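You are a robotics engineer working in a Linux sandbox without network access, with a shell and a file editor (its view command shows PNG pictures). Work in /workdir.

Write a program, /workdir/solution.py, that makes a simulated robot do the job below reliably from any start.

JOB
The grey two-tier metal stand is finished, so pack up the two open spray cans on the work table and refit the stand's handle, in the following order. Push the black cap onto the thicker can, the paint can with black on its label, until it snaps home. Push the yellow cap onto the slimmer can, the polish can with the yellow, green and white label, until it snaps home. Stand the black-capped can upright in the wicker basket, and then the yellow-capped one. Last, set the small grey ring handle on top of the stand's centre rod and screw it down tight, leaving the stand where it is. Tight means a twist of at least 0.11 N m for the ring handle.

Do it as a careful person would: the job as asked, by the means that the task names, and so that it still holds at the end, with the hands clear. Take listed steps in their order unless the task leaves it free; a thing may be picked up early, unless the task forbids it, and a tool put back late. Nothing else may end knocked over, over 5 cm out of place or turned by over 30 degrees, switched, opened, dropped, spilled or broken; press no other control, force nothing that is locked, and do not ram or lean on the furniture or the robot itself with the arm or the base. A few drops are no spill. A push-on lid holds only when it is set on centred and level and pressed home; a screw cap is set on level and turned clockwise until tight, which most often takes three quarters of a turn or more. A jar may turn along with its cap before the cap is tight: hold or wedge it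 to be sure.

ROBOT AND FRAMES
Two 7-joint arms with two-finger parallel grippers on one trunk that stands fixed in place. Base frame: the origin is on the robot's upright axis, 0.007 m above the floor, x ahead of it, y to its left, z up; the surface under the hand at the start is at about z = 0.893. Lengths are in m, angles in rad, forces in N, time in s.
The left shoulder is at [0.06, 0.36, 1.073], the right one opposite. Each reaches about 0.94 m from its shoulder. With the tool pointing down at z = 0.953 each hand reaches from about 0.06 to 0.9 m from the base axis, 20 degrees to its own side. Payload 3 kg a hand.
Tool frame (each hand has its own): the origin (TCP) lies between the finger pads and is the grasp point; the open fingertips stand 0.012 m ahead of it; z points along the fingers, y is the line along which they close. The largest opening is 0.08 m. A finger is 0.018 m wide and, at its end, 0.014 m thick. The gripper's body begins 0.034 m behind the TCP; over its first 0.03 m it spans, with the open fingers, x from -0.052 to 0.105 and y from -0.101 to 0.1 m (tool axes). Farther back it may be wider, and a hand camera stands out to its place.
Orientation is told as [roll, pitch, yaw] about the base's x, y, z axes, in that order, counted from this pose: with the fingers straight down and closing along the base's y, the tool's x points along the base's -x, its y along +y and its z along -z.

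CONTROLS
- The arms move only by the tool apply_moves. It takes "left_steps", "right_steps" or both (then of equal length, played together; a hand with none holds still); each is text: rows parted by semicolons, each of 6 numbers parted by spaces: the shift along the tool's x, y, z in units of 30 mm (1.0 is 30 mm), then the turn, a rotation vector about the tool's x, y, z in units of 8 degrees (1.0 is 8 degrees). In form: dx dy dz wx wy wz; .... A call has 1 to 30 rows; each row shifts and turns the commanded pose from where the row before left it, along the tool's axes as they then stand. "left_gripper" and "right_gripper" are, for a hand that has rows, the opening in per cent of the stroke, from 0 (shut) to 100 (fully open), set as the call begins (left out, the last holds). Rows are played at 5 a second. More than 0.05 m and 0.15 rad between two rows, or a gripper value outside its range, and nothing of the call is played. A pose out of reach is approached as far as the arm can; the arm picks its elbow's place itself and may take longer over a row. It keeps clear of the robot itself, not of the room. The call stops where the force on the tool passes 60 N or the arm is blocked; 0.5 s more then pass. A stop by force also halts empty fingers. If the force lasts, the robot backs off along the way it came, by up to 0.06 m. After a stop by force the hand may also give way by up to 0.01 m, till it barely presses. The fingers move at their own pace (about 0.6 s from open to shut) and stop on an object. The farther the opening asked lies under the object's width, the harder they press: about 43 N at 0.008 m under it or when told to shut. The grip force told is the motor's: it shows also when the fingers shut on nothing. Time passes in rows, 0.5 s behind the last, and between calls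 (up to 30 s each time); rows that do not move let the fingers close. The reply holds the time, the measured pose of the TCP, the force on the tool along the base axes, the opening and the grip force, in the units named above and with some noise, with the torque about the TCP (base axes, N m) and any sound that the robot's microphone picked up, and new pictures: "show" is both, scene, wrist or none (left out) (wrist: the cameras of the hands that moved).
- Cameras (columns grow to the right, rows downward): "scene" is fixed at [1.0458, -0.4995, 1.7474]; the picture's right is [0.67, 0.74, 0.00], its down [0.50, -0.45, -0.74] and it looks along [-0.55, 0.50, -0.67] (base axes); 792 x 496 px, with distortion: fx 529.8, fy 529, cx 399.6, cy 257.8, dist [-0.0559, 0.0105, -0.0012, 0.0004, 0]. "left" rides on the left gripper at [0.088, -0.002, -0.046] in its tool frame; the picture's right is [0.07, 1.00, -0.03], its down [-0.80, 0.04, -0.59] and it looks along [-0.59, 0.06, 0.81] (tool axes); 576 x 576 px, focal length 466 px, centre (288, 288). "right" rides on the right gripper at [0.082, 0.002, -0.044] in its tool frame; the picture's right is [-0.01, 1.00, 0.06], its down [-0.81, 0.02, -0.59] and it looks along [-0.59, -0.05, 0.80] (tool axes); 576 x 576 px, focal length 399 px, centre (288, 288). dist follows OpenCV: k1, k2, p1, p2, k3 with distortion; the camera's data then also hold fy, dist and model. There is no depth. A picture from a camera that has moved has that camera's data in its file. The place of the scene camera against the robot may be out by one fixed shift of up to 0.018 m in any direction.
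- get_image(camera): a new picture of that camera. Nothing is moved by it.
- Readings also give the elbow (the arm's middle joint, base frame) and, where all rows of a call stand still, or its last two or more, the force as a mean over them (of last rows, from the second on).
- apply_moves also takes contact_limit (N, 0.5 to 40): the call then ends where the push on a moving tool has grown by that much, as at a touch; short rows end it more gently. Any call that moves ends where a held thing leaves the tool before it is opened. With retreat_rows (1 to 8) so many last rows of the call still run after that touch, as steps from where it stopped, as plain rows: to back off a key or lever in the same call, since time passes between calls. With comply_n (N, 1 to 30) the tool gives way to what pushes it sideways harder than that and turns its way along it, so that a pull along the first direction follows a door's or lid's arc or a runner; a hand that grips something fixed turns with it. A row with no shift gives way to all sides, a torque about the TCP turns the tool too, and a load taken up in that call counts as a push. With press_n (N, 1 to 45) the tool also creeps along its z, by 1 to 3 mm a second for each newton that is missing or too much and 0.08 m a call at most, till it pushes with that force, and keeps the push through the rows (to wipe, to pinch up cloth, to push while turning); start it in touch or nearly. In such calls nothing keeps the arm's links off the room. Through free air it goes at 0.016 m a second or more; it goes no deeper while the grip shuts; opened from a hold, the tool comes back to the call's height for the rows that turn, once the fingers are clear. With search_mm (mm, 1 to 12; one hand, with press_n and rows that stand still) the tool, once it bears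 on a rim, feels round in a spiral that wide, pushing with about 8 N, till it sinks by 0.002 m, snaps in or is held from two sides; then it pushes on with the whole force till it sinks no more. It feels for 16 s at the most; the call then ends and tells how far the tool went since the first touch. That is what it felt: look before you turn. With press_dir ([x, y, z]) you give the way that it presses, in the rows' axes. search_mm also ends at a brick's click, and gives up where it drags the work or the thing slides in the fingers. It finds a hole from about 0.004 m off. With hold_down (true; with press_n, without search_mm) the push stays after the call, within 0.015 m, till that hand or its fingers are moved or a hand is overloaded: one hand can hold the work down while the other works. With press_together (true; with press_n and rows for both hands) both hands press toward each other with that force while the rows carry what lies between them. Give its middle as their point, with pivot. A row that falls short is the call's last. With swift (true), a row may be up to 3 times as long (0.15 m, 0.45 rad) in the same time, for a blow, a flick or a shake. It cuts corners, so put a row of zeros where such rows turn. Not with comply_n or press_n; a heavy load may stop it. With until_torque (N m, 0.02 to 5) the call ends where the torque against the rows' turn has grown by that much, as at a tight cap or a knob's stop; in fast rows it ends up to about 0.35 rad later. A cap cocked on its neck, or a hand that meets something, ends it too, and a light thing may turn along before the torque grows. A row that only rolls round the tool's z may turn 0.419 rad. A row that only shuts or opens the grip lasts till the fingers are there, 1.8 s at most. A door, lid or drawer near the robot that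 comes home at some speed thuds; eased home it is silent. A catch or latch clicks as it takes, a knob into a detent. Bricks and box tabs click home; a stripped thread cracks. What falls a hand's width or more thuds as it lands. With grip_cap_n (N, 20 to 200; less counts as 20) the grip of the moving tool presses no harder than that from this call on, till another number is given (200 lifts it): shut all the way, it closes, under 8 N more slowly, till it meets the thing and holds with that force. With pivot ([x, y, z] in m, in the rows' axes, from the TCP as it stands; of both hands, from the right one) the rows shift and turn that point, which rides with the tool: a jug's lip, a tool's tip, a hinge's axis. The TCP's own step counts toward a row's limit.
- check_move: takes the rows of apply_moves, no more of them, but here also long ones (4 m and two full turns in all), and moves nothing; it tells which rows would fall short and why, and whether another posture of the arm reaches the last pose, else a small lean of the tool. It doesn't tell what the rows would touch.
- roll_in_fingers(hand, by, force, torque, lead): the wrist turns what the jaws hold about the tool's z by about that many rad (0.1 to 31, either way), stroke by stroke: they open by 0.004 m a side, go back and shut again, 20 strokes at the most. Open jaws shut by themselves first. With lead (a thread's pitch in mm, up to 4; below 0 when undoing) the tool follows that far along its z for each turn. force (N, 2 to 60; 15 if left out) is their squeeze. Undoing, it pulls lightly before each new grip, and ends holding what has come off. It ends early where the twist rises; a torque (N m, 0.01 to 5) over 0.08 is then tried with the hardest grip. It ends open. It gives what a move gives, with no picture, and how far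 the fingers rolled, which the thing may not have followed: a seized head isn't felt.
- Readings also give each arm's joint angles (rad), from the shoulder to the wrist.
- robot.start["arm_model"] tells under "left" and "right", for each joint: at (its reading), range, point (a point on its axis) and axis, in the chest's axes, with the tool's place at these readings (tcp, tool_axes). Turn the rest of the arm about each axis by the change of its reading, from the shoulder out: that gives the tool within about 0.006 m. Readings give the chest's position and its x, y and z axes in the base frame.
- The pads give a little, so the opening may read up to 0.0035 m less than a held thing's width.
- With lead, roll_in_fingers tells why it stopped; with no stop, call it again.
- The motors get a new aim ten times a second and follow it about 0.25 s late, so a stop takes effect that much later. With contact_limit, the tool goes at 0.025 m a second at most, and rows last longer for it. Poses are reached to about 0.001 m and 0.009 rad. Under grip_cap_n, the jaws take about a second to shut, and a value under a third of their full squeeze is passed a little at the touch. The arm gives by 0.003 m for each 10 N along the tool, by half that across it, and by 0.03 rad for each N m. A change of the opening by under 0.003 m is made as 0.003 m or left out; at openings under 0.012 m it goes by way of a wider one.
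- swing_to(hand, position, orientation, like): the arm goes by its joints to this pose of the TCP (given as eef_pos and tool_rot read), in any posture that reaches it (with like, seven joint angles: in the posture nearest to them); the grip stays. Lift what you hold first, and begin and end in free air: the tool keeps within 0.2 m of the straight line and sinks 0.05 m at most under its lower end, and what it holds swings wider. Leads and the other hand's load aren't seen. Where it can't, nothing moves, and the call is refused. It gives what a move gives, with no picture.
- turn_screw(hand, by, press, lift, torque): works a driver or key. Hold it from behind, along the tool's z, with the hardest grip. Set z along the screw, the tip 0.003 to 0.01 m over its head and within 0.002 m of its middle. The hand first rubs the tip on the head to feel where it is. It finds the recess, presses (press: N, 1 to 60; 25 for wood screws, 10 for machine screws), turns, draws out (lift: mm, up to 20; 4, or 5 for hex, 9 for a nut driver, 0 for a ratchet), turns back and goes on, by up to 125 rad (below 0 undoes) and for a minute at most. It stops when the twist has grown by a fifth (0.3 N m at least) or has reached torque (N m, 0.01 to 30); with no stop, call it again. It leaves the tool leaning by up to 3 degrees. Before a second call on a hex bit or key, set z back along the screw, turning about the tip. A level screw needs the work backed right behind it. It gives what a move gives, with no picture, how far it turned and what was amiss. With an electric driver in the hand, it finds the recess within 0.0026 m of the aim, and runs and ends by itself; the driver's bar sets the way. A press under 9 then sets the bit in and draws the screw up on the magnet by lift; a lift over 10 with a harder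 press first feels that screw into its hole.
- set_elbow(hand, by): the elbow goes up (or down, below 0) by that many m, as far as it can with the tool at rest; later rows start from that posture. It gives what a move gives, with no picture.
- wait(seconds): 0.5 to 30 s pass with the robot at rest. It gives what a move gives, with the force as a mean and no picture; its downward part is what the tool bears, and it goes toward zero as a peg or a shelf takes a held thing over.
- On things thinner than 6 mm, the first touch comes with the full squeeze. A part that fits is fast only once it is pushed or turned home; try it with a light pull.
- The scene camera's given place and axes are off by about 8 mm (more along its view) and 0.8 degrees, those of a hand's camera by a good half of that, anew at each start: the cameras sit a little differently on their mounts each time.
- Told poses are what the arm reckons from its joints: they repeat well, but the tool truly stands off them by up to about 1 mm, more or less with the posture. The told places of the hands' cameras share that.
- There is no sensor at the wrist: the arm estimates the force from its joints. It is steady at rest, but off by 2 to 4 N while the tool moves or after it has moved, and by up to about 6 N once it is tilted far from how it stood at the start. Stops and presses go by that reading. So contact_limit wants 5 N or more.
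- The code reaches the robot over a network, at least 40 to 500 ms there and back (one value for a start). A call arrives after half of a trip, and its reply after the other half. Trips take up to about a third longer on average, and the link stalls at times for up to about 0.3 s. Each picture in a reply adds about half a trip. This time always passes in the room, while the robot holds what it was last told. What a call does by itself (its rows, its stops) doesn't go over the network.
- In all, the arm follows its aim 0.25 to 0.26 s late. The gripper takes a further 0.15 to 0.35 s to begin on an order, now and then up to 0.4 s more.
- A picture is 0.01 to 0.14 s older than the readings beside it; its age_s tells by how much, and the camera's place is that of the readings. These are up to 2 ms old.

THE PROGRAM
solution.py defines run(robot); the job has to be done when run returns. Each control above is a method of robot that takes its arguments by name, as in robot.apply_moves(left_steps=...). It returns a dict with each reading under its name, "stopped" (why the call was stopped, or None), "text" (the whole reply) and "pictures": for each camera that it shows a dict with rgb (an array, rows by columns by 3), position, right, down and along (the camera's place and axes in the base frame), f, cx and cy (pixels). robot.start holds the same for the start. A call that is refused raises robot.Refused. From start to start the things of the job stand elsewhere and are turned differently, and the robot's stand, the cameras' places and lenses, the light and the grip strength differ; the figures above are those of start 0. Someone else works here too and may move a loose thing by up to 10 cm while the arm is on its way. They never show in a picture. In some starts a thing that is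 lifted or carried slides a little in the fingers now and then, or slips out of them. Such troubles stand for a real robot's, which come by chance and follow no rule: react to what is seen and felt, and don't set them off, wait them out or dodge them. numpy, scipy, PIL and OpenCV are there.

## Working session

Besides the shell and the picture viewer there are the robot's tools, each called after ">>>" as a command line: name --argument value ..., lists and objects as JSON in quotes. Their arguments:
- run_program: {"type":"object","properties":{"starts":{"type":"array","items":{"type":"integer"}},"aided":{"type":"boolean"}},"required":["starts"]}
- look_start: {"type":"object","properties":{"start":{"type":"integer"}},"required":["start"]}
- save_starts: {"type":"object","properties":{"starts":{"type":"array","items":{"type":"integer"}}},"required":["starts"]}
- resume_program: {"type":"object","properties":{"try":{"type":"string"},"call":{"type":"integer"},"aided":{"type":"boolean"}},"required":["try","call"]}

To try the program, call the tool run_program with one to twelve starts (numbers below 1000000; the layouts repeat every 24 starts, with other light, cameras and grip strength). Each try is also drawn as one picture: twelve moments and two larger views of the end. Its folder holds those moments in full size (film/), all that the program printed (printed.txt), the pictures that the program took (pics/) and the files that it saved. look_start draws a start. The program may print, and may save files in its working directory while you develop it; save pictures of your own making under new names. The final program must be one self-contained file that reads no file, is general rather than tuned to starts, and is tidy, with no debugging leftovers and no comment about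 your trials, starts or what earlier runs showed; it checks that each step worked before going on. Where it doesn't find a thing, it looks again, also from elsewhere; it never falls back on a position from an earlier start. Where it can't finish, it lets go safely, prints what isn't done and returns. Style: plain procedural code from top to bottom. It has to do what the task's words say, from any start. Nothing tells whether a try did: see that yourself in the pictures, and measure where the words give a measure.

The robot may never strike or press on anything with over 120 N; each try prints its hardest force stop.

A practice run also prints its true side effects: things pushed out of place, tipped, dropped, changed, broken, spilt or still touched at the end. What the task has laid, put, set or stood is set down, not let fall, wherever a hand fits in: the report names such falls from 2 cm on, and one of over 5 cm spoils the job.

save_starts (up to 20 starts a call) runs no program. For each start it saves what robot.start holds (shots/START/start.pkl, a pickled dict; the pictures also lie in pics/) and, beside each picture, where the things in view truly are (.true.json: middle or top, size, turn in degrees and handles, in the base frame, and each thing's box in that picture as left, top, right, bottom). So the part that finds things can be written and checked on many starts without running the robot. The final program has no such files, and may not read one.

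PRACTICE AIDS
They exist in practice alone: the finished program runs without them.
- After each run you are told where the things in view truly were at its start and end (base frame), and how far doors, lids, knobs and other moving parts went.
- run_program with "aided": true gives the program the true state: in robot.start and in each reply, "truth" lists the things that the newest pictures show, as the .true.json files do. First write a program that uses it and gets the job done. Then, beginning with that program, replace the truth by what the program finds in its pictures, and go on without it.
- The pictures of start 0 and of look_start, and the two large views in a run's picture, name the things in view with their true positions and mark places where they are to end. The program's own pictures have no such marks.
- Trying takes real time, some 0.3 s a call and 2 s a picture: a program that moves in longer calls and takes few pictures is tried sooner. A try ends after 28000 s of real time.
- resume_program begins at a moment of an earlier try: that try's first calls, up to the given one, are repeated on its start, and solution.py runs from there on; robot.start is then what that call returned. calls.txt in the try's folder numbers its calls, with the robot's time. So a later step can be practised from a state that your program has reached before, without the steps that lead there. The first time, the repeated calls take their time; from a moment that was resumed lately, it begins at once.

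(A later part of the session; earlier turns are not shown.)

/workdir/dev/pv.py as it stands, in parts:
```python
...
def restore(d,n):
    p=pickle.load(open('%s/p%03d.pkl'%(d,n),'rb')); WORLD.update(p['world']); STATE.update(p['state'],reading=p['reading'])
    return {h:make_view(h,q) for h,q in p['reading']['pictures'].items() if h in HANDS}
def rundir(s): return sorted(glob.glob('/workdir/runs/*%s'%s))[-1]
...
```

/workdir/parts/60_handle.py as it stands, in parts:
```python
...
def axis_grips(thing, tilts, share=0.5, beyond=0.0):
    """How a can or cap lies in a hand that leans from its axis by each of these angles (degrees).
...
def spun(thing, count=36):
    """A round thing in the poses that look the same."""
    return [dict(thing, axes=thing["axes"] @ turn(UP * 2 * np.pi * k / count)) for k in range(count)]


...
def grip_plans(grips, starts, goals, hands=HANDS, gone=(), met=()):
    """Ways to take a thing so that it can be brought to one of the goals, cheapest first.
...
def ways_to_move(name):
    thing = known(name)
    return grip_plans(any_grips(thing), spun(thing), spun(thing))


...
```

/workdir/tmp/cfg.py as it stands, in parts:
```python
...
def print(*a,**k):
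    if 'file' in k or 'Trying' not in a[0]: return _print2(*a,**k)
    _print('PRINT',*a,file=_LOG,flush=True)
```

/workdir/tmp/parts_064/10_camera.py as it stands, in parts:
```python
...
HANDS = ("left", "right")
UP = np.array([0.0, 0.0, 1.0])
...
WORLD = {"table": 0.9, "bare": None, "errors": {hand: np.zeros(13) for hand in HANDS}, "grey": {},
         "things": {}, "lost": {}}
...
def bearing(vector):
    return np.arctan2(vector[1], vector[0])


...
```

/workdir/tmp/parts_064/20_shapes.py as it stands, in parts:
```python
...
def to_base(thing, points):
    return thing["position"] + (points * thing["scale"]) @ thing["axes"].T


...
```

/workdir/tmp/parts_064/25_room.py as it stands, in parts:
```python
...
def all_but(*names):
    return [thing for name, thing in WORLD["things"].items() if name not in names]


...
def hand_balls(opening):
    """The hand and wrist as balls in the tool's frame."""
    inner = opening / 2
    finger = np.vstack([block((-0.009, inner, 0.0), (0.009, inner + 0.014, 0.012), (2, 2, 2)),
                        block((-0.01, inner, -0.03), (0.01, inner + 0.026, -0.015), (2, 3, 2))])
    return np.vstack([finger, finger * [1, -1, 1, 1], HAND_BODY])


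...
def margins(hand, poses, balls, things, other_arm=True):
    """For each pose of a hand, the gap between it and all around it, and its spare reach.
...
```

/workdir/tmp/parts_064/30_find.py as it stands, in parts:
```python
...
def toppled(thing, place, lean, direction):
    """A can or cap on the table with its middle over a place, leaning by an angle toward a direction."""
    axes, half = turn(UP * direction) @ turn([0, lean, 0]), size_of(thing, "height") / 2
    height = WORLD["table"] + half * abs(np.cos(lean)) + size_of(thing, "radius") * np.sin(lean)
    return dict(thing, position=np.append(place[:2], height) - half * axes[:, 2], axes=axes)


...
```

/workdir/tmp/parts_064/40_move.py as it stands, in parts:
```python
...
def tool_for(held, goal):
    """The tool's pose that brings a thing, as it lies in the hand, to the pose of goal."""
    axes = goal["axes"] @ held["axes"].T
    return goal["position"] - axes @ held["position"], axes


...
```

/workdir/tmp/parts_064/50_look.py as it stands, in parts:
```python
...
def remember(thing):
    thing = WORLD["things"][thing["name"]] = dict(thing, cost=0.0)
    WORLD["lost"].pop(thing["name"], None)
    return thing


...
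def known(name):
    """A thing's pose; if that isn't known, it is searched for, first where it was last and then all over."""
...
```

```bash
cd /workdir; sed -n 55,75p parts/20_shapes.py; grep -n "^def hand_balls" -B12 -A22 parts/*.py | cut -d- -f3- | head -70; grep -n "^def margins" -A28 parts/*.py | cut -d- -f3-; ls runs/ | tail -5; cd dev; python pv.py 064_start228 2 1.0 224 365
```

```text
    "black capped can": cap_shape("black", 31.6, 201, foot=149),
    "yellow capped can": cap_shape("yellow", 27.7, 220, foot=167),
    "tin": {"parts": [drum(43, 0, 95)], "radius": 0.0435, "height": 0.098, "solid": [(44, 0, 98)]},
    "stand": {"parts": [drum(94.8, 203, 240), drum(4.5, 208, 300)], "radius": 0.121, "height": 0.3,
              "solid": [(76, 0, 62), (121, 58, 105), (96, 198, 200), (6, 0, 300)], "walls": [(92, 200, 243)]},
    "hub": {"parts": [HUB]},
    "ring": {"parts": [lathe(arc(24.5, 0, 2.9, -90, 292.5)), HUB],
             "radius": HUB_END, "height": 0.012, "solid": [(40, -4, 7)], "tones": (0.5, 4, 2, 0)},
    "basket": {"parts": [lathe([(42, 0, 0)] + arc(33, 123, 7, 0, 90) + [(0, 130, 0)],
                               core=1000 * BASKET_CORE)], "radius": 0.2, "height": 0.13, "tones": (0, 0, 0, 1)},
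}
# Bands of colour that tell a capped can's head from its foot.
HEAD_BANDS = {"black capped can": ("yellow", 0.131, 0.142), "yellow capped can": ("yellow", 0.175, 0.218)}


def make_thing(name, position, axes=None, scale=1.0):
    return {"name": name, "position": np.array(position, float), "scale": scale * np.ones(3),
            "axes": np.eye(3) if axes is None else axes}


def size_of(thing, measure):
    """Balls (x, y, z, radius) on a lattice from one corner to the other."""
    steps = [np.linspace(a, b, count) for a, b, count in zip(low, high, counts)]
    return np.stack(np.meshgrid(*steps, [radius]), axis=-1).reshape(-1, 4)


PALM = block((-0.021, -0.05, -0.034), (0.021, 0.05, -0.034), (7, 15, 1))
HAND_BODY = np.vstack([block((-0.016, -0.093, -0.085), (0.016, 0.093, -0.043), (3, 13, 3), 0.009),
                       [(-0.04, 0, -0.055, 0.02), (0.05, 0, -0.07, 0.018), (0.09, 0, -0.055, 0.023)],
                       block((0, -0.068, -0.12), (0, 0.068, -0.12), (1, 2, 1), 0.027),
                       block((0, 0, -0.245), (0, 0, -0.12), (1, 1, 6), 0.047)])


parts/25_room.py:50:def hand_balls(opening):
    """The hand and wrist as balls in the tool's frame."""
    inner = opening / 2
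    finger = np.vstack([block((-0.009, inner, 0.0), (0.009, inner + 0.014, 0.012), (2, 2, 2)),
                        block((-0.01, inner, -0.03), (0.01, inner + 0.026, -0.015), (2, 3, 2))])
    return np.vstack([finger, finger * [1, -1, 1, 1], HAND_BODY])


def thing_balls(thing):
    """Points on a thing's outside, as balls without size."""
    rings = [heading(angle) * radius + UP * height
             for radius, bottom, top in np.array(SHAPES[thing["name"]]["solid"][:1]) / 1000
             for height in np.linspace(bottom, top, 2 + int((top - bottom) / 0.025))
             for angle in np.arange(0, 6.2, np.pi / 6)]
    return np.column_stack([to_base(thing, np.array(rings)), np.zeros(len(rings))])


def shoulder(hand):
    reading = STATE["reading"]
    return np.array(reading["chest position"]) + STATE["model"][hand]["point"][0] @ np.array(reading["chest axes"])


def lean_and_spin(hand, position, axes):
parts/25_room.py:172:def margins(hand, poses, balls, things, other_arm=True):
    """For each pose of a hand, the gap between it and all around it, and its spare reach.

    balls are the hand and its load in the tool's frame. Fingertips and loads may come down to the table.
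    The table beyond the stand is taken to be full of tall things.
    """
    arms, _, spare = arm_shape(hand, poses)
    both = np.hstack([placed(balls, poses), arms])
    points, radii = both[..., :3], both[..., 3]
    above = points[..., 2] - WORLD["table"]
    gaps = [np.where(radii > 0, above, 0.03 + 8 * above)] + [distance_to(thing, points) for thing in things]
    if "stand" in WORLD["things"]:
        beyond = max(0.6, WORLD["things"]["stand"]["position"][1] + 0.16)
        gaps.append(np.maximum(np.maximum(beyond - points[..., 1], 0.3 - points[..., 0]), above - 0.55))
    gap = (np.min(gaps, axis=0) - radii).min(axis=1)
    if other_arm:
        few, arm = both[:, ::-2], arm_balls(other_hand(hand))[::-2]
        apart = np.linalg.norm(few[:, :, None, :3] - arm[:, :3], axis=-1) - few[:, :, None, 3] - arm[:, 3]
        gap = np.minimum(gap, apart.min(axis=(1, 2)) - 0.02)
    return gap, spare


def between(hand, start, end, step, sweep):
    """Poses on the straight way from start to end, with the end but not the start.

    Where the two differ mainly by a turn about the upright, the tool's lean turns along, so that a load stays level.
    """
    (lean, spin), (end_lean, end_spin) = lean_and_spin(hand, *start), lean_and_spin(hand, *end)
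    along = UP * (end_spin - spin)
064_start231
064_start232
064_start233
064_start234
064_start242
```

View /workdir/tmp/a.png

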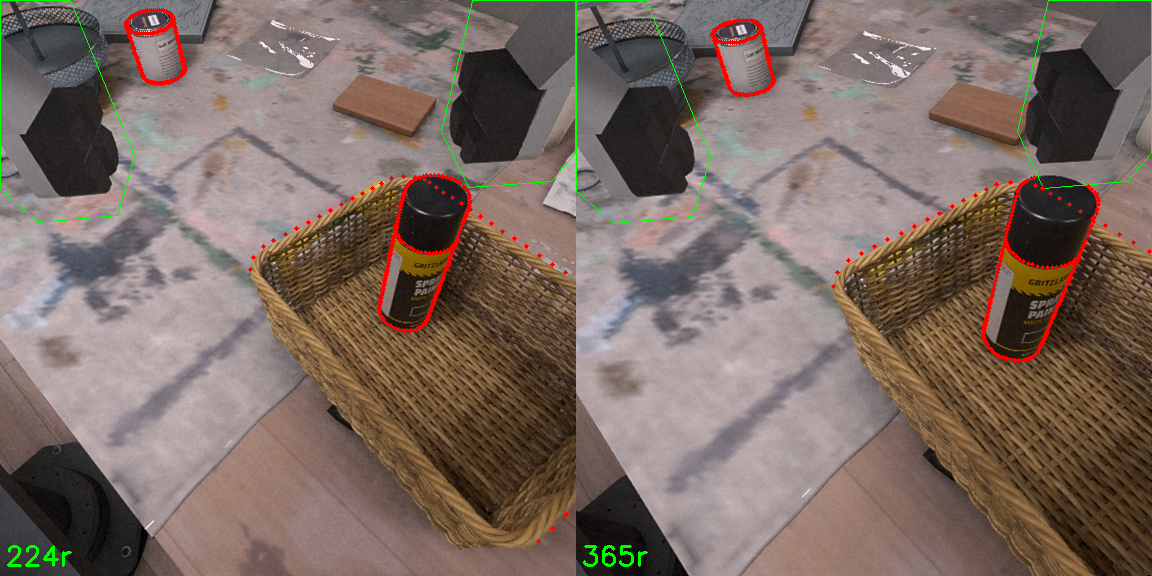

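```bash
cd /workdir; ls runs/064_start228 runs/064_start228/film; ls runs/064_start228/pics | tail -5; grep -n "^def distance_to" -A32 parts/*.py | cut -d- -f3-; sed -n 30,54p parts/20_shapes.py
```

```text
runs/064_start228:
calls.txt
film
film.png
log.txt
p001.pkl
p002.pkl
p003.pkl
p004.pkl
p005.pkl
p006.pkl
p012.pkl
p025.pkl
p028.pkl
p031.pkl
p034.pkl
p047.pkl
p050.pkl
p053.pkl
p059.pkl
p074.pkl
p079.pkl
p083.pkl
p086.pkl
p089.pkl
p092.pkl
p103.pkl
p111.pkl
p125.pkl
p134.pkl
p142.pkl
p155.pkl
p158.pkl
p162.pkl
p165.pkl
p170.pkl
p180.pkl
p193.pkl
p196.pkl
p200.pkl
p203.pkl
p206.pkl
p217.pkl
p221.pkl
p224.pkl
p227.pkl
p231.pkl
p234.pkl
p238.pkl
p242.pkl
p245.pkl
p248.pkl
p252.pkl
p255.pkl
p259.pkl
p263.pkl
p266.pkl
p269.pkl
p273.pkl
p276.pkl
p280.pkl
p284.pkl
p287.pkl
p291.pkl
p295.pkl
p298.pkl
p302.pkl
p305.pkl
p308.pkl
p311.pkl
p314.pkl
p317.pkl
p320.pkl
p323.pkl
p326.pkl
p329.pkl
p333.pkl
p336.pkl
p340.pkl
p343.pkl
p346.pkl
p349.pkl
p352.pkl
p355.pkl
p358.pkl
p362.pkl
p365.pkl
pics
printed.txt
solution.py

runs/064_start228/film:
00_0s.png
01_59s.png
02_96s.png
03_124s.png
04_183s.png
05_235s.png
06_328s.png
07_408s.png
08_592s.png
09_746s.png
10_988s.png
11_1090s.png
408_right.png
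412_right.json
412_right.png
415_right.json
415_right.png
parts/25_room.py:24:def distance_to(thing, points):
    """How far points lie outside a thing; below zero inside it."""
    x, y, z = np.moveaxis((points - thing["position"]) @ thing["axes"] / thing["scale"], -1, 0)
    if thing["name"] == "basket":
        out, level = outside(np.abs(x) - BASKET_CORE[0], np.abs(y) - BASKET_CORE[1]), np.clip(z, 0.0, 0.123)
        return np.minimum(np.hypot(out - 0.013 - 0.16 * level, z - level) - 0.008, outside(out - 0.015, z - 0.008))
    out = np.hypot(x, y)
    solid, walls = (np.array(SHAPES[thing["name"]].get(kind, [])) / 1000 for kind in ("solid", "walls"))
    gaps = [outside(out - radius, np.maximum(low - z, z - high)) for radius, low, high in solid]
    gaps += [outside(abs(out - radius) - 0.004, np.maximum(low - z, z - high)) for radius, low, high in walls]
    return np.min(gaps, axis=0)


def block(low, high, counts, radius=0.0):
    """Balls (x, y, z, radius) on a lattice from one corner to the other."""
    steps = [np.linspace(a, b, count) for a, b, count in zip(low, high, counts)]
    return np.stack(np.meshgrid(*steps, [radius]), axis=-1).reshape(-1, 4)


PALM = block((-0.021, -0.05, -0.034), (0.021, 0.05, -0.034), (7, 15, 1))
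HAND_BODY = np.vstack([block((-0.016, -0.093, -0.085), (0.016, 0.093, -0.043), (3, 13, 3), 0.009),
                       [(-0.04, 0, -0.055, 0.02), (0.05, 0, -0.07, 0.018), (0.09, 0, -0.055, 0.023)],
                       block((0, -0.068, -0.12), (0, 0.068, -0.12), (1, 2, 1), 0.027),
                       block((0, 0, -0.245), (0, 0, -0.12), (1, 1, 6), 0.047)])


def hand_balls(opening):
    """The hand and wrist as balls in the tool's frame."""
    inner = opening / 2
    finger = np.vstack([block((-0.009, inner, 0.0), (0.009, inner + 0.014, 0.012), (2, 2, 2)),
                        block((-0.01, inner, -0.03), (0.01, inner + 0.026, -0.015), (2, 3, 2))])
    return np.vstack([finger, finger * [1, -1, 1, 1], HAND_BODY])

def cap_shape(colour, radius, top, foot=0):
    profile = [(0, 0, 0), (radius + 0.7, 0, 0)] + [(radius + 0.7, foot, 1)] * (foot > 0)
    return {"parts": [lathe(profile + arc(radius - 6, top - 6, 6, 0, 90) + [(0, top, 0)])],
            "radius": radius / 1000 + 0.001, "height": top / 1000, "solid": [(radius + 1, 0, top)],
            "colour": (colour, top / 1000 - 0.04, top / 1000), "grip": ((foot or top) - 12) / 1000}


def drum(radius, bottom, top):
    return lathe([(0, bottom, 0), (radius, bottom, 0), (radius, top, 1), (0, top, 0)])


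RING_RADIUS, WIRE_RADIUS, HUB_END = 0.0245, 0.003, 0.0415
HUB = lathe([(0, 29, 0), (7.2, 29, 0), (8.2, 32, 0), (7.2, 41.3, 0), (0, 41.3, 0)], frame([1, 0, 0], UP))
BASKET_CORE = np.array([0.14, 0.0825])
TRAY_FLOOR = 0.206

# Each thing at scale 1: the parts that give its outline, its radius and height, the solid cylinders and thin round
# walls that it fills (radius, bottom and top in mm), a band of its telling colour, the height up to which it is best
# held, and the weights of the tones that its edges show in. A thing's position is the middle of its foot and its z runs
# along its axis; the ring's position is the middle of its loop and its x points to its hub.
SHAPES = {
    "black can": can_shape("black", 31.8, 179),
    "yellow can": can_shape("yellow", 27.8, 198),
    "black cap": cap_shape("black", 31.6, 52),
    "yellow cap": cap_shape("yellow", 27.7, 53),
```

View /workdir/runs/064_start228/film/11_1090s.png

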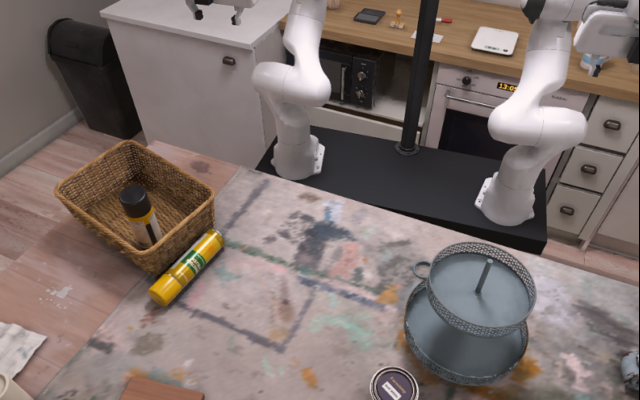

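```bash
cd /workdir; grep -n "basket" parts/*.py | cut -c1-190
```

```text
parts/10_camera.py:1:"""Cap two spray cans, stand them in the wicker basket, and screw the ring handle onto the two-tier stand.
parts/10_camera.py:24:# that a hand failed to get to, the basket as it stood before anything fell, and the parts of the job that are done.
parts/20_shapes.py:63:    "basket": {"parts": [lathe([(42, 0, 0)] + arc(33, 123, 7, 0, 90) + [(0, 130, 0)],
parts/25_room.py:27:    if thing["name"] == "basket":
parts/30_find.py:32:    """How far the basket's floor lies above the table at these points; zero outside the basket."""
parts/30_find.py:33:    basket = WORLD["things"].get("basket")
parts/30_find.py:34:    if not basket:
parts/30_find.py:36:    floor, normal = to_base(basket, UP * 0.008), basket["axes"][:, 2]
parts/30_find.py:38:    inside = np.all(np.abs(offsets @ basket["axes"] / basket["scale"])[..., :2] < BASKET_CORE + 0.03, axis=-1)
parts/30_find.py:185:    elif "can" in name and "basket" in WORLD["things"]:
parts/30_find.py:186:        guesses = variants = [guess, dict(guess, axes=WORLD["things"]["basket"]["axes"])]
parts/30_find.py:254:    """How high the lowest edge of a can's foot is over the table or the basket's floor."""
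parts/30_find.py:264:def find_basket(views):
parts/30_find.py:265:    """The basket with its size and tilt, from where the views agree on wicker; None if they show none."""
parts/30_find.py:280:    return fit_basket(make_thing("basket", [*middle, WORLD["table"]], frame(UP, heading(along)), size), views, SIDES)
parts/30_find.py:283:def fit_basket(basket, views, sides):
parts/30_find.py:284:    """Fit the basket's rim; its depth then follows from its lowest corner resting on the table."""
parts/30_find.py:285:    basket = fit_outline(basket, views, SLIDE + SPIN + sides, (0.05, 0.04, 0.03))
parts/30_find.py:286:    basket = fit_outline(basket, views, SLIDE + RISE + TILT + SPIN + sides, (0.03, 0.025, 0.02, 0.015, 0.01, 0.008))
parts/30_find.py:287:    normal, rim = basket["axes"][:, 2], to_base(basket, UP * SHAPES["basket"]["height"])
parts/30_find.py:288:    foot = WORLD["table"] + np.abs(basket["axes"][2, :2]) @ (BASKET_CORE + 0.01)
parts/30_find.py:290:    return dict(basket, position=rim - depth * normal, merit=backing(basket, (len(views) + 3) // 4),
parts/30_find.py:291:                scale=np.append(basket["scale"][:2], depth / SHAPES["basket"]["height"]))
parts/40_move.py:109:            STATE["unshaken"] = STATE["unshaken"] or WORLD["things"].get("basket")
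parts/50_look.py:114:    found = [find_basket(views)] if name == "basket" else candidates(name, views, area)
parts/50_look.py:135:    names = ("basket", "stand", "tin", "yellow can", "black can", "yellow cap", "black cap", "ring")
parts/50_look.py:204:def measure_basket():
parts/50_look.py:205:    """Look down into the basket from over its corners, which shows how it leans; gives these views."""
parts/50_look.py:206:    basket = known("basket")
parts/50_look.py:207:    middle, views = to_base(basket, UP * 0.12), []
parts/50_look.py:210:        offset = basket["axes"] @ np.append(np.multiply(corner, 0.1), 0)
parts/50_look.py:215:    basket = fit_basket(basket, views, ()) if "fresh" in basket else None
parts/50_look.py:216:    if not basket or basket["merit"] < 0.75:
parts/50_look.py:217:        basket = find_basket(views)
parts/50_look.py:218:    if not basket or np.linalg.norm(to_base(basket, UP * 0.12) - middle) > 0.15:
parts/50_look.py:219:        lose("basket")
parts/50_look.py:220:        raise RuntimeError("the basket is not where it should be")
parts/50_look.py:221:    remember(dict(basket, fresh=True))
parts/70_cans.py:18:    return grip_plans(side_grips(can), spun(can), basket_places(can), ("right",), gone)
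parts/70_cans.py:108:def basket_places(can):
parts/70_cans.py:109:    """How a can may be set on the basket's floor, if need be leaning a little to keep the wrist off the rim.
parts/70_cans.py:111:    A basket that is propped on something keeps its seat if it is loaded on the diagonal through its lowest corner.
parts/70_cans.py:113:    basket, radius, places = known("basket"), size_of(can, "radius"), []
parts/70_cans.py:114:    free, slope = BASKET_CORE * basket["scale"][:2] - radius, basket["axes"][2, :2]
parts/70_cans.py:118:        foot = basket["position"] + basket["axes"] @ np.append(free * [along, across], 0.008)
parts/70_cans.py:121:        if all(distance_to(thing, foot + UP * 0.05) > radius + 0.03 for thing in all_but("basket", can["name"])):
parts/70_cans.py:124:                       for way in spun(dict(can, axes=basket["axes"]), 24) for lean in (0.0, 0.05, 0.1)]
parts/70_cans.py:128:def confirm_basket(view):
parts/70_cans.py:129:    """Give up the step if a view shows much wicker beside the basket, unless that has proved a false alarm before."""
parts/70_cans.py:130:    basket = known("basket")
parts/70_cans.py:131:    view, corner = unhidden(view, basket), BASKET_CORE + 0.045
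parts/70_cans.py:133:    cover(view, to_base(basket, block((*-corner, 0), (*corner, SHAPES["basket"]["height"]), (2, 2, 2))[:, :3]))
parts/70_cans.py:134:    if np.sum(wicker * view["open"]) > 0.1 * wicker.sum() + 500 and not basket.get("doubted"):
parts/70_cans.py:135:        basket["doubted"] = True
parts/70_cans.py:136:        raise RuntimeError("the basket is not where it should be")
parts/70_cans.py:147:def set_in_basket(colour):
parts/70_cans.py:149:    known("basket")["fresh"] = False
parts/70_cans.py:151:    goal = from_frame(STATE["held"][hand], hover(hand, basket_places(STATE["held"][hand])))
parts/70_cans.py:156:    confirm_basket(view)
parts/70_cans.py:161:        raise RuntimeError("the %s did not come to stand on the basket's floor" % name)
parts/70_cans.py:163:    remember(dict(goal, axes=known("basket")["axes"]))
parts/70_cans.py:167:def stands_in_basket(can):
parts/70_cans.py:171:def rim_grips(basket):
parts/70_cans.py:172:    """How the basket lies in a hand that pinches its rim from above."""
parts/70_cans.py:176:    poses = [(to_base(basket, np.array([x, y, 0.12])), basket["axes"] @ turn(UP * (spin + half)) @ DOWNWARD)
parts/70_cans.py:178:    return [dict(in_frame(basket, at), opening=0.05) for at in poses]
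parts/70_cans.py:181:def draw_basket_back(contents):
parts/70_cans.py:182:    """If a fall has knocked the basket well out of its place, draw it back by its rim; tells whether it did."""
parts/70_cans.py:183:    basket, home, hand = known("basket"), STATE["unshaken"], "right"
parts/70_cans.py:184:    shift = (home["position"] - basket["position"]) * [1, 1, 0]
parts/70_cans.py:185:    angle = wrap(2 * bearing(home["axes"][:, 0]) - 2 * bearing(basket["axes"][:, 0])) / 2
parts/70_cans.py:186:    goal = changed(basket, 0.75 * np.array([*shift, 0, 0, angle, 0, 0, 0]))
parts/70_cans.py:188:    plans = grip_plans(rim_grips(basket), [basket], [goal], (hand,), met=contents) if knocked else []
parts/70_cans.py:196:        riders = [in_frame(known(name), pose(hand)) for name in ["basket"] + contents]
parts/70_cans.py:204:def check_basket():
parts/70_cans.py:205:    """See how the basket stands, and which cans stand upright in it."""
parts/70_cans.py:206:    known("basket")
parts/70_cans.py:208:    views = measure_basket()
parts/70_cans.py:213:        if stands_in_basket(known(name)):
parts/70_cans.py:215:    if STATE["unshaken"] and draw_basket_back(contents):
parts/70_cans.py:216:        check_basket()
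parts/70_cans.py:222:    if not known("basket").get("fresh"):
parts/70_cans.py:223:        check_basket()
parts/70_cans.py:225:        if not stands_in_basket(known(name)):
parts/70_cans.py:226:            set_in_basket(colour)
parts/70_cans.py:227:        check_basket()
parts/70_cans.py:229:            raise RuntimeError("the %s does not stand in the basket" % name)
parts/90_job.py:35:       ("black can", "stand the black-capped can in the basket", pack_can, "black"),
parts/90_job.py:36:       ("yellow can", "stand the yellow-capped can in the basket", pack_can, "yellow"),
```

```bash
cd /workdir; mkdir -p tmp/parts_roll; cp parts/* tmp/parts_roll/ 2>/dev/null; cp tmp/parts_064/*.py parts/; cd dev; cat t_pack.py | head -20; cat > t_end.py <<'E'
from t_pack import *
from pv import restore,rundir
import time
dd=rundir('064_start228'); restore(dd,365); n='yellow capped can'; can=remember(WORLD['lost'][n]); b=known('basket')
def extra(thing):
    return [g for share,tilts in ((0.0,(-105,105,-90,90)),(1.0,(-75,75,-90,90,-68,68))) for g in axis_grips(thing,tilts,share,0.055)]
G=extra(can)
for g in G:
    P=grip_plans([g],spun(can),spun(can))
    print(g['position'].round(3),g['axes'][:,2].round(2),[(p['hand'],round(p['cost'],1),p['pose'][0].round(3).tolist()) for p in P[:1]])
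rng=np.random.default_rng(0); c=[0,0,0]
for k in range(30):
    side=np.sign(b['axes'][1,0]); mid=to_base(b,np.array([side*(0.14+0.028+0.028+rng.uniform(0,0.07)),rng.uniform(-.1,.1),0]))
    t=remember(toppled(can,mid,np.pi/2,bearing(b['axes'][:,1])+np.pi*rng.integers(2)+rng.uniform(-.1,.1)))
    c[0 if ways_to_move(n) else 1 if grip_plans(extra(t),spun(t),spun(t)) else 2]+=1
print('grippable, by ends, neither',c)
E
python t_end.py
```

```text
from t_plan import *
def first(p): return d(p[0]) if p else 'NONE'
S=[]; AT={}
def ftake(name,plans):
    S.append('%s:%s'%(name[0]+name[-3:],first(plans))); 
    if not plans: raise RuntimeError
    h=plans[0]['hand']; AT[h]=plans[0]['pose']
    STATE['held'][h]=plans[0]['grip']; del WORLD['things'][name]; return h
def fset(h,pl):
    g=STATE['held'].pop(h); w=ways_to_hold(h,g,pl,all_but()); c=carrying_costs(h,[AT[h]],w)[0]; at=w[c.argmin()][1]
    th=remember(from_frame(g,at)); S.append('->'+str(np.round(th['position'][:2],2))+' tw%.1f>%.1f b%.1f>%.1f'%tuple(np.ravel(arm_shape(h,[AT[h],at])[1][:2])))
data.take=ftake; data.set_down=fset
def seq():
    TH=WORLD['things']
    for c in('black','yellow'):
        STATE['held'].pop(fetch_cap(c)); remember(dict(TH.pop(c+' can'),name=c+' capped can'))
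    for c in('black','yellow'):
        name=c+' capped can'; S.append('|')
        ftake(name, make_room(lambda: packing_plans(known(name)), name, 4.8))
        fset('right',basket_places(STATE['held']['right']))
[-0.012  0.    -0.003] [0.97 0.   0.26] []
[ 0.012  0.    -0.003] [-0.97  0.    0.26] []
[-0.012  0.     0.   ] [ 1.  0. -0.] []
[0.012 0.    0.   ] [-1.  0. -0.] []
[-0.202  0.     0.054] [ 0.97  0.   -0.26] []
[0.202 0.    0.054] [-0.97  0.   -0.26] []
[-0.209  0.     0.   ] [ 1.  0. -0.] []
[0.209 0.    0.   ] [-1.  0. -0.] []
[-0.194  0.     0.078] [ 0.93  0.   -0.37] []
[0.194 0.    0.078] [-0.93  0.   -0.37] []
grippable, by ends, neither [15, 2, 13]
```

```bash
cd /workdir/dev; cat > t_end2.py <<'E'
from t_pack import *
from pv import restore,rundir
dd=rundir('064_start228'); restore(dd,365); n='yellow capped can'; can=remember(WORLD['lost'][n]); b=known('basket')
print('can in basket frame', ((np.array([can['position'],to_base(can,UP*.22)])-b['position'])@b['axes']).round(3))
for tilt in (-90,90,-75,75,-68,68,-60,60,-45,45):
  for g in axis_grips(can,(tilt,),1.0,0.055):
    for hand in HANDS:
        poses=[p for p in (tool_for(g,s) for s in spun(can)) if p[1][2,2]<-0.3]
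        gap,sp=margins(hand,poses,hand_balls(0.08),all_but(n),False)
        k=gap.argmax(); print(tilt,hand,'gap %.3f spare %.3f'%(gap[k],sp[k]),poses[k][0].round(3),poses[k][1][:,2].round(2))
E
python t_end2.py; sed -n '/^def arm_shape/,/^def margins/p' ../parts/25_room.py; sed -n '100,232p' ../parts/70_cans.py
```

```text
can in basket frame [[ 0.196  0.066  0.026]
 [ 0.217 -0.151  0.035]]
-90 left gap -0.005 spare -0.265 [ 0.781 -0.422  0.918] [-0.    0.04 -1.  ]
-90 right gap -0.005 spare 0.044 [ 0.781 -0.422  0.918] [-0.    0.04 -1.  ]
90 left gap -0.005 spare -0.265 [ 0.781 -0.422  0.918] [-0.    0.04 -1.  ]
90 right gap -0.005 spare 0.079 [ 0.781 -0.422  0.918] [-0.    0.04 -1.  ]
-75 left gap 0.015 spare -0.312 [ 0.781 -0.422  0.918] [-0.26  0.09 -0.96]
-75 right gap 0.015 spare 0.025 [ 0.781 -0.422  0.918] [-0.22  0.25 -0.94]
75 left gap 0.012 spare -0.291 [ 0.781 -0.422  0.918] [-0.29 -0.08 -0.95]
75 right gap 0.012 spare 0.017 [ 0.781 -0.422  0.918] [-0.29 -0.08 -0.95]
-68 left gap 0.020 spare -0.334 [ 0.781 -0.422  0.918] [-0.37  0.11 -0.92]
-68 right gap 0.020 spare -0.006 [ 0.781 -0.422  0.918] [-0.37  0.11 -0.92]
68 left gap 0.017 spare -0.314 [ 0.781 -0.422  0.918] [-0.4  -0.05 -0.91]
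68 right gap 0.017 spare -0.010 [ 0.781 -0.422  0.918] [-0.4  -0.05 -0.91]
-60 left gap 0.005 spare -0.359 [ 0.781 -0.422  0.918] [-0.49  0.13 -0.86]
-60 right gap 0.005 spare -0.037 [ 0.781 -0.422  0.918] [-0.49  0.13 -0.86]
60 left gap 0.023 spare -0.340 [ 0.781 -0.422  0.918] [-0.52 -0.01 -0.85]
60 right gap 0.023 spare -0.041 [ 0.781 -0.422  0.918] [-0.52 -0.01 -0.85]
-45 left gap -0.021 spare -0.372 [ 0.781 -0.422  0.918] [-0.74 -0.07 -0.67]
-45 right gap -0.021 spare -0.100 [ 0.781 -0.422  0.918] [-0.74 -0.07 -0.67]
45 left gap 0.016 spare -0.387 [ 0.781 -0.422  0.918] [-0.72  0.05 -0.69]
45 right gap 0.013 spare -0.095 [ 0.781 -0.422  0.918] [-0.72  0.05 -0.69]
def arm_shape(hand, poses, elbow_way=UP):
    """The arm with its elbow pointing this way, for each pose of the tool.

    Gives its links as balls, the twist, bend and spin of its wrist, and how far (m) it stays within its reach.
    The balls are larger where the wrist is nearly straight, since its place is less sure there.
    """
    upper, lower, start = 0.3266, 0.3928, shoulder(hand)
    positions, axes = map(np.array, zip(*poses))
    along = axes[..., 2]
    back = positions - 0.207 * along
    outward = unit((back - start) * [1, 1, 0])
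    crank = usual = outward - (along - UP) * dot(outward, along) / (1.000001 - along[:, 2:])
    for _ in range(3):
        wrist = back - 0.088 * crank
        span, line = np.linalg.norm(wrist - start, axis=1, keepdims=True), unit(wrist - start)
        raised = unit(elbow_way - line * dot(line, elbow_way))
        dip = np.arccos(np.clip((span ** 2 + lower ** 2 - upper ** 2) / (2 * span * lower), -1, 1))
        forearm = line * np.cos(dip + 0.212) - raised * np.sin(dip + 0.212)
        across = forearm - dot(forearm, along) * along
        crank = unit(across + usual * np.maximum(0.7 - np.sqrt(dot(across, across)), 0))
    elbow = wrist - lower * (line * np.cos(dip) - raised * np.sin(dip))
    sideways, hinge = np.cross(raised, line), np.cross(crank, along)
    twist, bend = angle_about(forearm, sideways, hinge), angle_about(hinge, forearm, along)
    spin = wrap(angle_about(-along, crank, -axes[..., 0]) - wrist_middle(hand))
    spare = np.min([0.718 - span[:, 0], span[:, 0] - 0.26, dot(wrist - start, outward)[:, 0] - 0.12,
                    (2.4 - abs(twist)) / 10, (1.6 - abs(bend - 1.3)) / 10, (2.7 - abs(spin)) / 10], axis=0)
    middles = [elbow - 0.05 * sideways, elbow + 0.05 * sideways, wrist + 0.04 * crank]
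    middles += [wrist - np.sign(start[1]) * inward * hinge - behind * forearm for inward, behind in
                ((0, 0), (0.045, 0), (0.088, 0), (0.078, 0.07), (0.058, 0.14), (0.01, 0.2), (0, 0.26), (0, 0.32))]
    radii = np.outer(0.058 + 0.12 * np.maximum(0.75 - bend, 0), np.ones(len(middles)))
    return np.dstack([np.stack(middles, axis=1), radii]), (twist, bend, spin), spare


def effort(hand, poses):
    """How awkward each pose is for the arm, how far the hand has to spin for it, and how like a missed one it is."""
    _, (twist, bend, spin), spare = arm_shape(hand, [*poses, pose(hand)])
    lean = np.arccos(np.clip([-axes[2, 2] for _, axes in poses], -1, 1))
    strain = 0.25 * abs(twist) + np.maximum(abs(bend - 1.6) - 0.7, 0) + 0.03 * spin ** 2
    missed = [sum(side == hand and np.linalg.norm(at[0] - position) < 0.1 and np.sum(at[1] * axes) > 2.75
                  for side, at in STATE["missed"]) for position, axes in poses]
    return 0.25 * lean + missed + (strain + 0.05 * abs(spin - spin[-1]) + 15 * np.maximum(0.035 - spare, 0))[:-1]


def placed(balls, poses):
    """Balls in the tool's frame as they lie in the base frame, for each pose of the tool."""
    positions, axes = map(np.array, zip(*poses))
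    return np.dstack([positions[:, None] + balls[:, :3] @ axes.transpose(0, 2, 1),
                      np.tile(balls[:, 3], (len(poses), 1))])


def wrist_place(hand):
    return arm_chain(hand, read(hand, "joint angles"))[0][5]


def arm_as_it_is(hand, poses):
    """The arm's balls for each pose of the tool, if the elbow goes on pointing as it does now."""
    return arm_shape(hand, poses, read(hand, "elbow") - 0.55 * shoulder(hand) - 0.45 * wrist_place(hand))[0]


def arm_balls(hand):
    """A hand and its arm as they stand, as balls in the base frame."""
    at, root = [pose(hand)], shoulder(hand)
    upper = np.vstack([np.linspace(root, end, 6) for end in (read(hand, "elbow"), root - UP * 0.25)])
    return np.vstack([np.insert(upper, 3, 0.075, axis=1), placed(hand_balls(read(hand, "width")), at)[0],
                      arm_as_it_is(hand, at)[0]])


def ball_gaps(balls):
    """How far each ball in the base frame is from the things and the table."""
    gaps = [distance_to(thing, balls[..., :3]) for thing in all_but()] + [balls[..., 2] - WORLD["table"]]
    return np.min(gaps, axis=0) - balls[..., 3]


def margins(hand, poses, balls, things, other_arm=True):

def cap_can(colour):
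    if not any(colour + " capped can" in WORLD[kind] for kind in ("things", "lost")):
        set_cap_on(colour)
    if colour + " cap" not in STATE["done"]:
        snap_cap(colour)


def basket_places(can):
    """How a can may be set on the basket's floor, if need be leaning a little to keep the wrist off the rim.

    A basket that is propped on something keeps its seat if it is loaded on the diagonal through its lowest corner.
    """
    basket, radius, places = known("basket"), size_of(can, "radius"), []
    free, slope = BASKET_CORE * basket["scale"][:2] - radius, basket["axes"][2, :2]
    shares = [share for share in (-0.85, -0.6, -0.3, 0.3, 0.6, 0.85)
              if "yellow" in can["name"] or (abs(share) > 0.5 and share * slope[0] < 0.025)]
    for along, across in itertools.product(shares, (-0.7, -0.35, 0.0, 0.35, 0.7)):
        foot = basket["position"] + basket["axes"] @ np.append(free * [along, across], 0.008)
        off_diagonal = abs(np.sign(slope) @ [along, -across])
        cost = 0.2 * abs(across) + 2 * slope[0] * along + 20 * np.linalg.norm(slope) * off_diagonal
        if all(distance_to(thing, foot + UP * 0.05) > radius + 0.03 for thing in all_but("basket", can["name"])):
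            places += [dict(way, position=foot + UP * lean * radius, axes=way["axes"] @ turn([0, -lean, 0]),
                            cost=cost + 7 * lean, hover=0.1)
                       for way in spun(dict(can, axes=basket["axes"]), 24) for lean in (0.0, 0.05, 0.1)]
    return [place for place in places if place["axes"][2, 2] > np.cos(0.16)]


def confirm_basket(view):
    """Give up the step if a view shows much wicker beside the basket, unless that has proved a false alarm before."""
    basket = known("basket")
    view, corner = unhidden(view, basket), BASKET_CORE + 0.045
    wicker = view["tones"][..., 3] * view["open"]
    cover(view, to_base(basket, block((*-corner, 0), (*corner, SHAPES["basket"]["height"]), (2, 2, 2))[:, :3]))
    if np.sum(wicker * view["open"]) > 0.1 * wicker.sum() + 500 and not basket.get("doubted"):
        basket["doubted"] = True
        raise RuntimeError("the basket is not where it should be")


def has_slid(hand, drop):
    """Whether the other hand's camera shows the load slid down this far; to be safe, it is taken to be so."""
    views, ways = look(other_hand(hand)), [changed(held_thing(hand), np.eye(9)[2] * up) for up in (0.0, -drop)]
    stayed, slid = (merit(fit_outline(way, views, SLIDE + RISE, (0.005, 0.004)), views) for way in ways)
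    STATE["held"][hand] = in_frame(ways[1], pose(hand))
    return slid > stayed - 0.05


def set_in_basket(colour):
    name, hand = colour + " capped can", "right"
    known("basket")["fresh"] = False
    take(name, make_room(lambda: packing_plans(known(name)), name, 4.8))
    goal = from_frame(STATE["held"][hand], hover(hand, basket_places(STATE["held"][hand])))
    if colour + " cap" not in STATE["done"]:
        raise RuntimeError("the %s cap has come loose" % colour)
    view = watch(hand, middle_of(held_thing(hand)), (0.42, 0.5, 0.58, 0.66), (0.4, 0.7))[0]
    can = measure_load(hand, [view])
    confirm_basket(view)
    touched = touch_down(hand, tool_for(STATE["held"][hand], spun_like(goal, can)), 0.015)
    drop = held_thing(hand)["position"][2] - goal["position"][2]
    if (drop > 0.015 and not has_slid(hand, drop)) or not touched:
        rise(hand, 0.1)
        raise RuntimeError("the %s did not come to stand on the basket's floor" % name)
    let_go(hand)
    remember(dict(goal, axes=known("basket")["axes"]))
    rise(hand, 0.12)


def stands_in_basket(can):
    return floor_rise(can["position"]) and can["axes"][2, 2] > 0.97


def rim_grips(basket):
    """How the basket lies in a hand that pinches its rim from above."""
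    length, width = BASKET_CORE + 0.033
    spots = [(side * length, 0, np.pi / 2) for side in (-1, 1)]
    spots += [(along, side * width, 0) for along in (-0.08, 0, 0.08) for side in (-1, 1)]
    poses = [(to_base(basket, np.array([x, y, 0.12])), basket["axes"] @ turn(UP * (spin + half)) @ DOWNWARD)
             for x, y, spin in spots for half in (0, np.pi)]
    return [dict(in_frame(basket, at), opening=0.05) for at in poses]


def draw_basket_back(contents):
    """If a fall has knocked the basket well out of its place, draw it back by its rim; tells whether it did."""
    basket, home, hand = known("basket"), STATE["unshaken"], "right"
    shift = (home["position"] - basket["position"]) * [1, 1, 0]
    angle = wrap(2 * bearing(home["axes"][:, 0]) - 2 * bearing(basket["axes"][:, 0])) / 2
    goal = changed(basket, 0.75 * np.array([*shift, 0, 0, angle, 0, 0, 0]))
    knocked = np.linalg.norm(shift) > 0.035 or abs(angle) > 0.35
    plans = grip_plans(rim_grips(basket), [basket], [goal], (hand,), met=contents) if knocked else []
    if not plans:
        return False
    set_fingers(hand, plans[0]["grip"]["opening"])
    plan = plans[travel(hand, [[backed(plan["pose"], 0.06), plan["pose"]] for plan in plans])]
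    STATE["unshaken"] = None
    move(hand, plan["pose"], step=0.01, contact_limit=8)
    if set_fingers(hand, 0.0) > 0.003:
        riders = [in_frame(known(name), pose(hand)) for name in ["basket"] + contents]
        move(hand, tool_for(riders[0], goal), step=0.003, sweep=0.015, contact_limit=25)
        for thing in riders:
            remember(from_frame(thing, pose(hand)))
    let_go(hand, plan["grip"]["opening"])
    return True


def check_basket():
    """See how the basket stands, and which cans stand upright in it."""
    known("basket")
    contents = [thing["name"] for thing in all_but() if "capped" in thing["name"] and floor_rise(thing["position"])]
    views = measure_basket()
    STATE["done"] -= {"black can", "yellow can"}
    for name in contents:
        lose(name)
        seek(name, views, around(WORLD["lost"][name]["position"], 0.12))
        if stands_in_basket(known(name)):
            STATE["done"].add(name.replace("capped ", ""))
    if STATE["unshaken"] and draw_basket_back(contents):
        check_basket()


def pack_can(colour):
    name = colour + " capped can"
    turn_up(name)
    if not known("basket").get("fresh"):
        check_basket()
    if parts_left()[0][0] == colour + " can":
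        if not stands_in_basket(known(name)):
            set_in_basket(colour)
        check_basket()
        if colour + " can" not in STATE["done"]:
            raise RuntimeError("the %s does not stand in the basket" % name)
```

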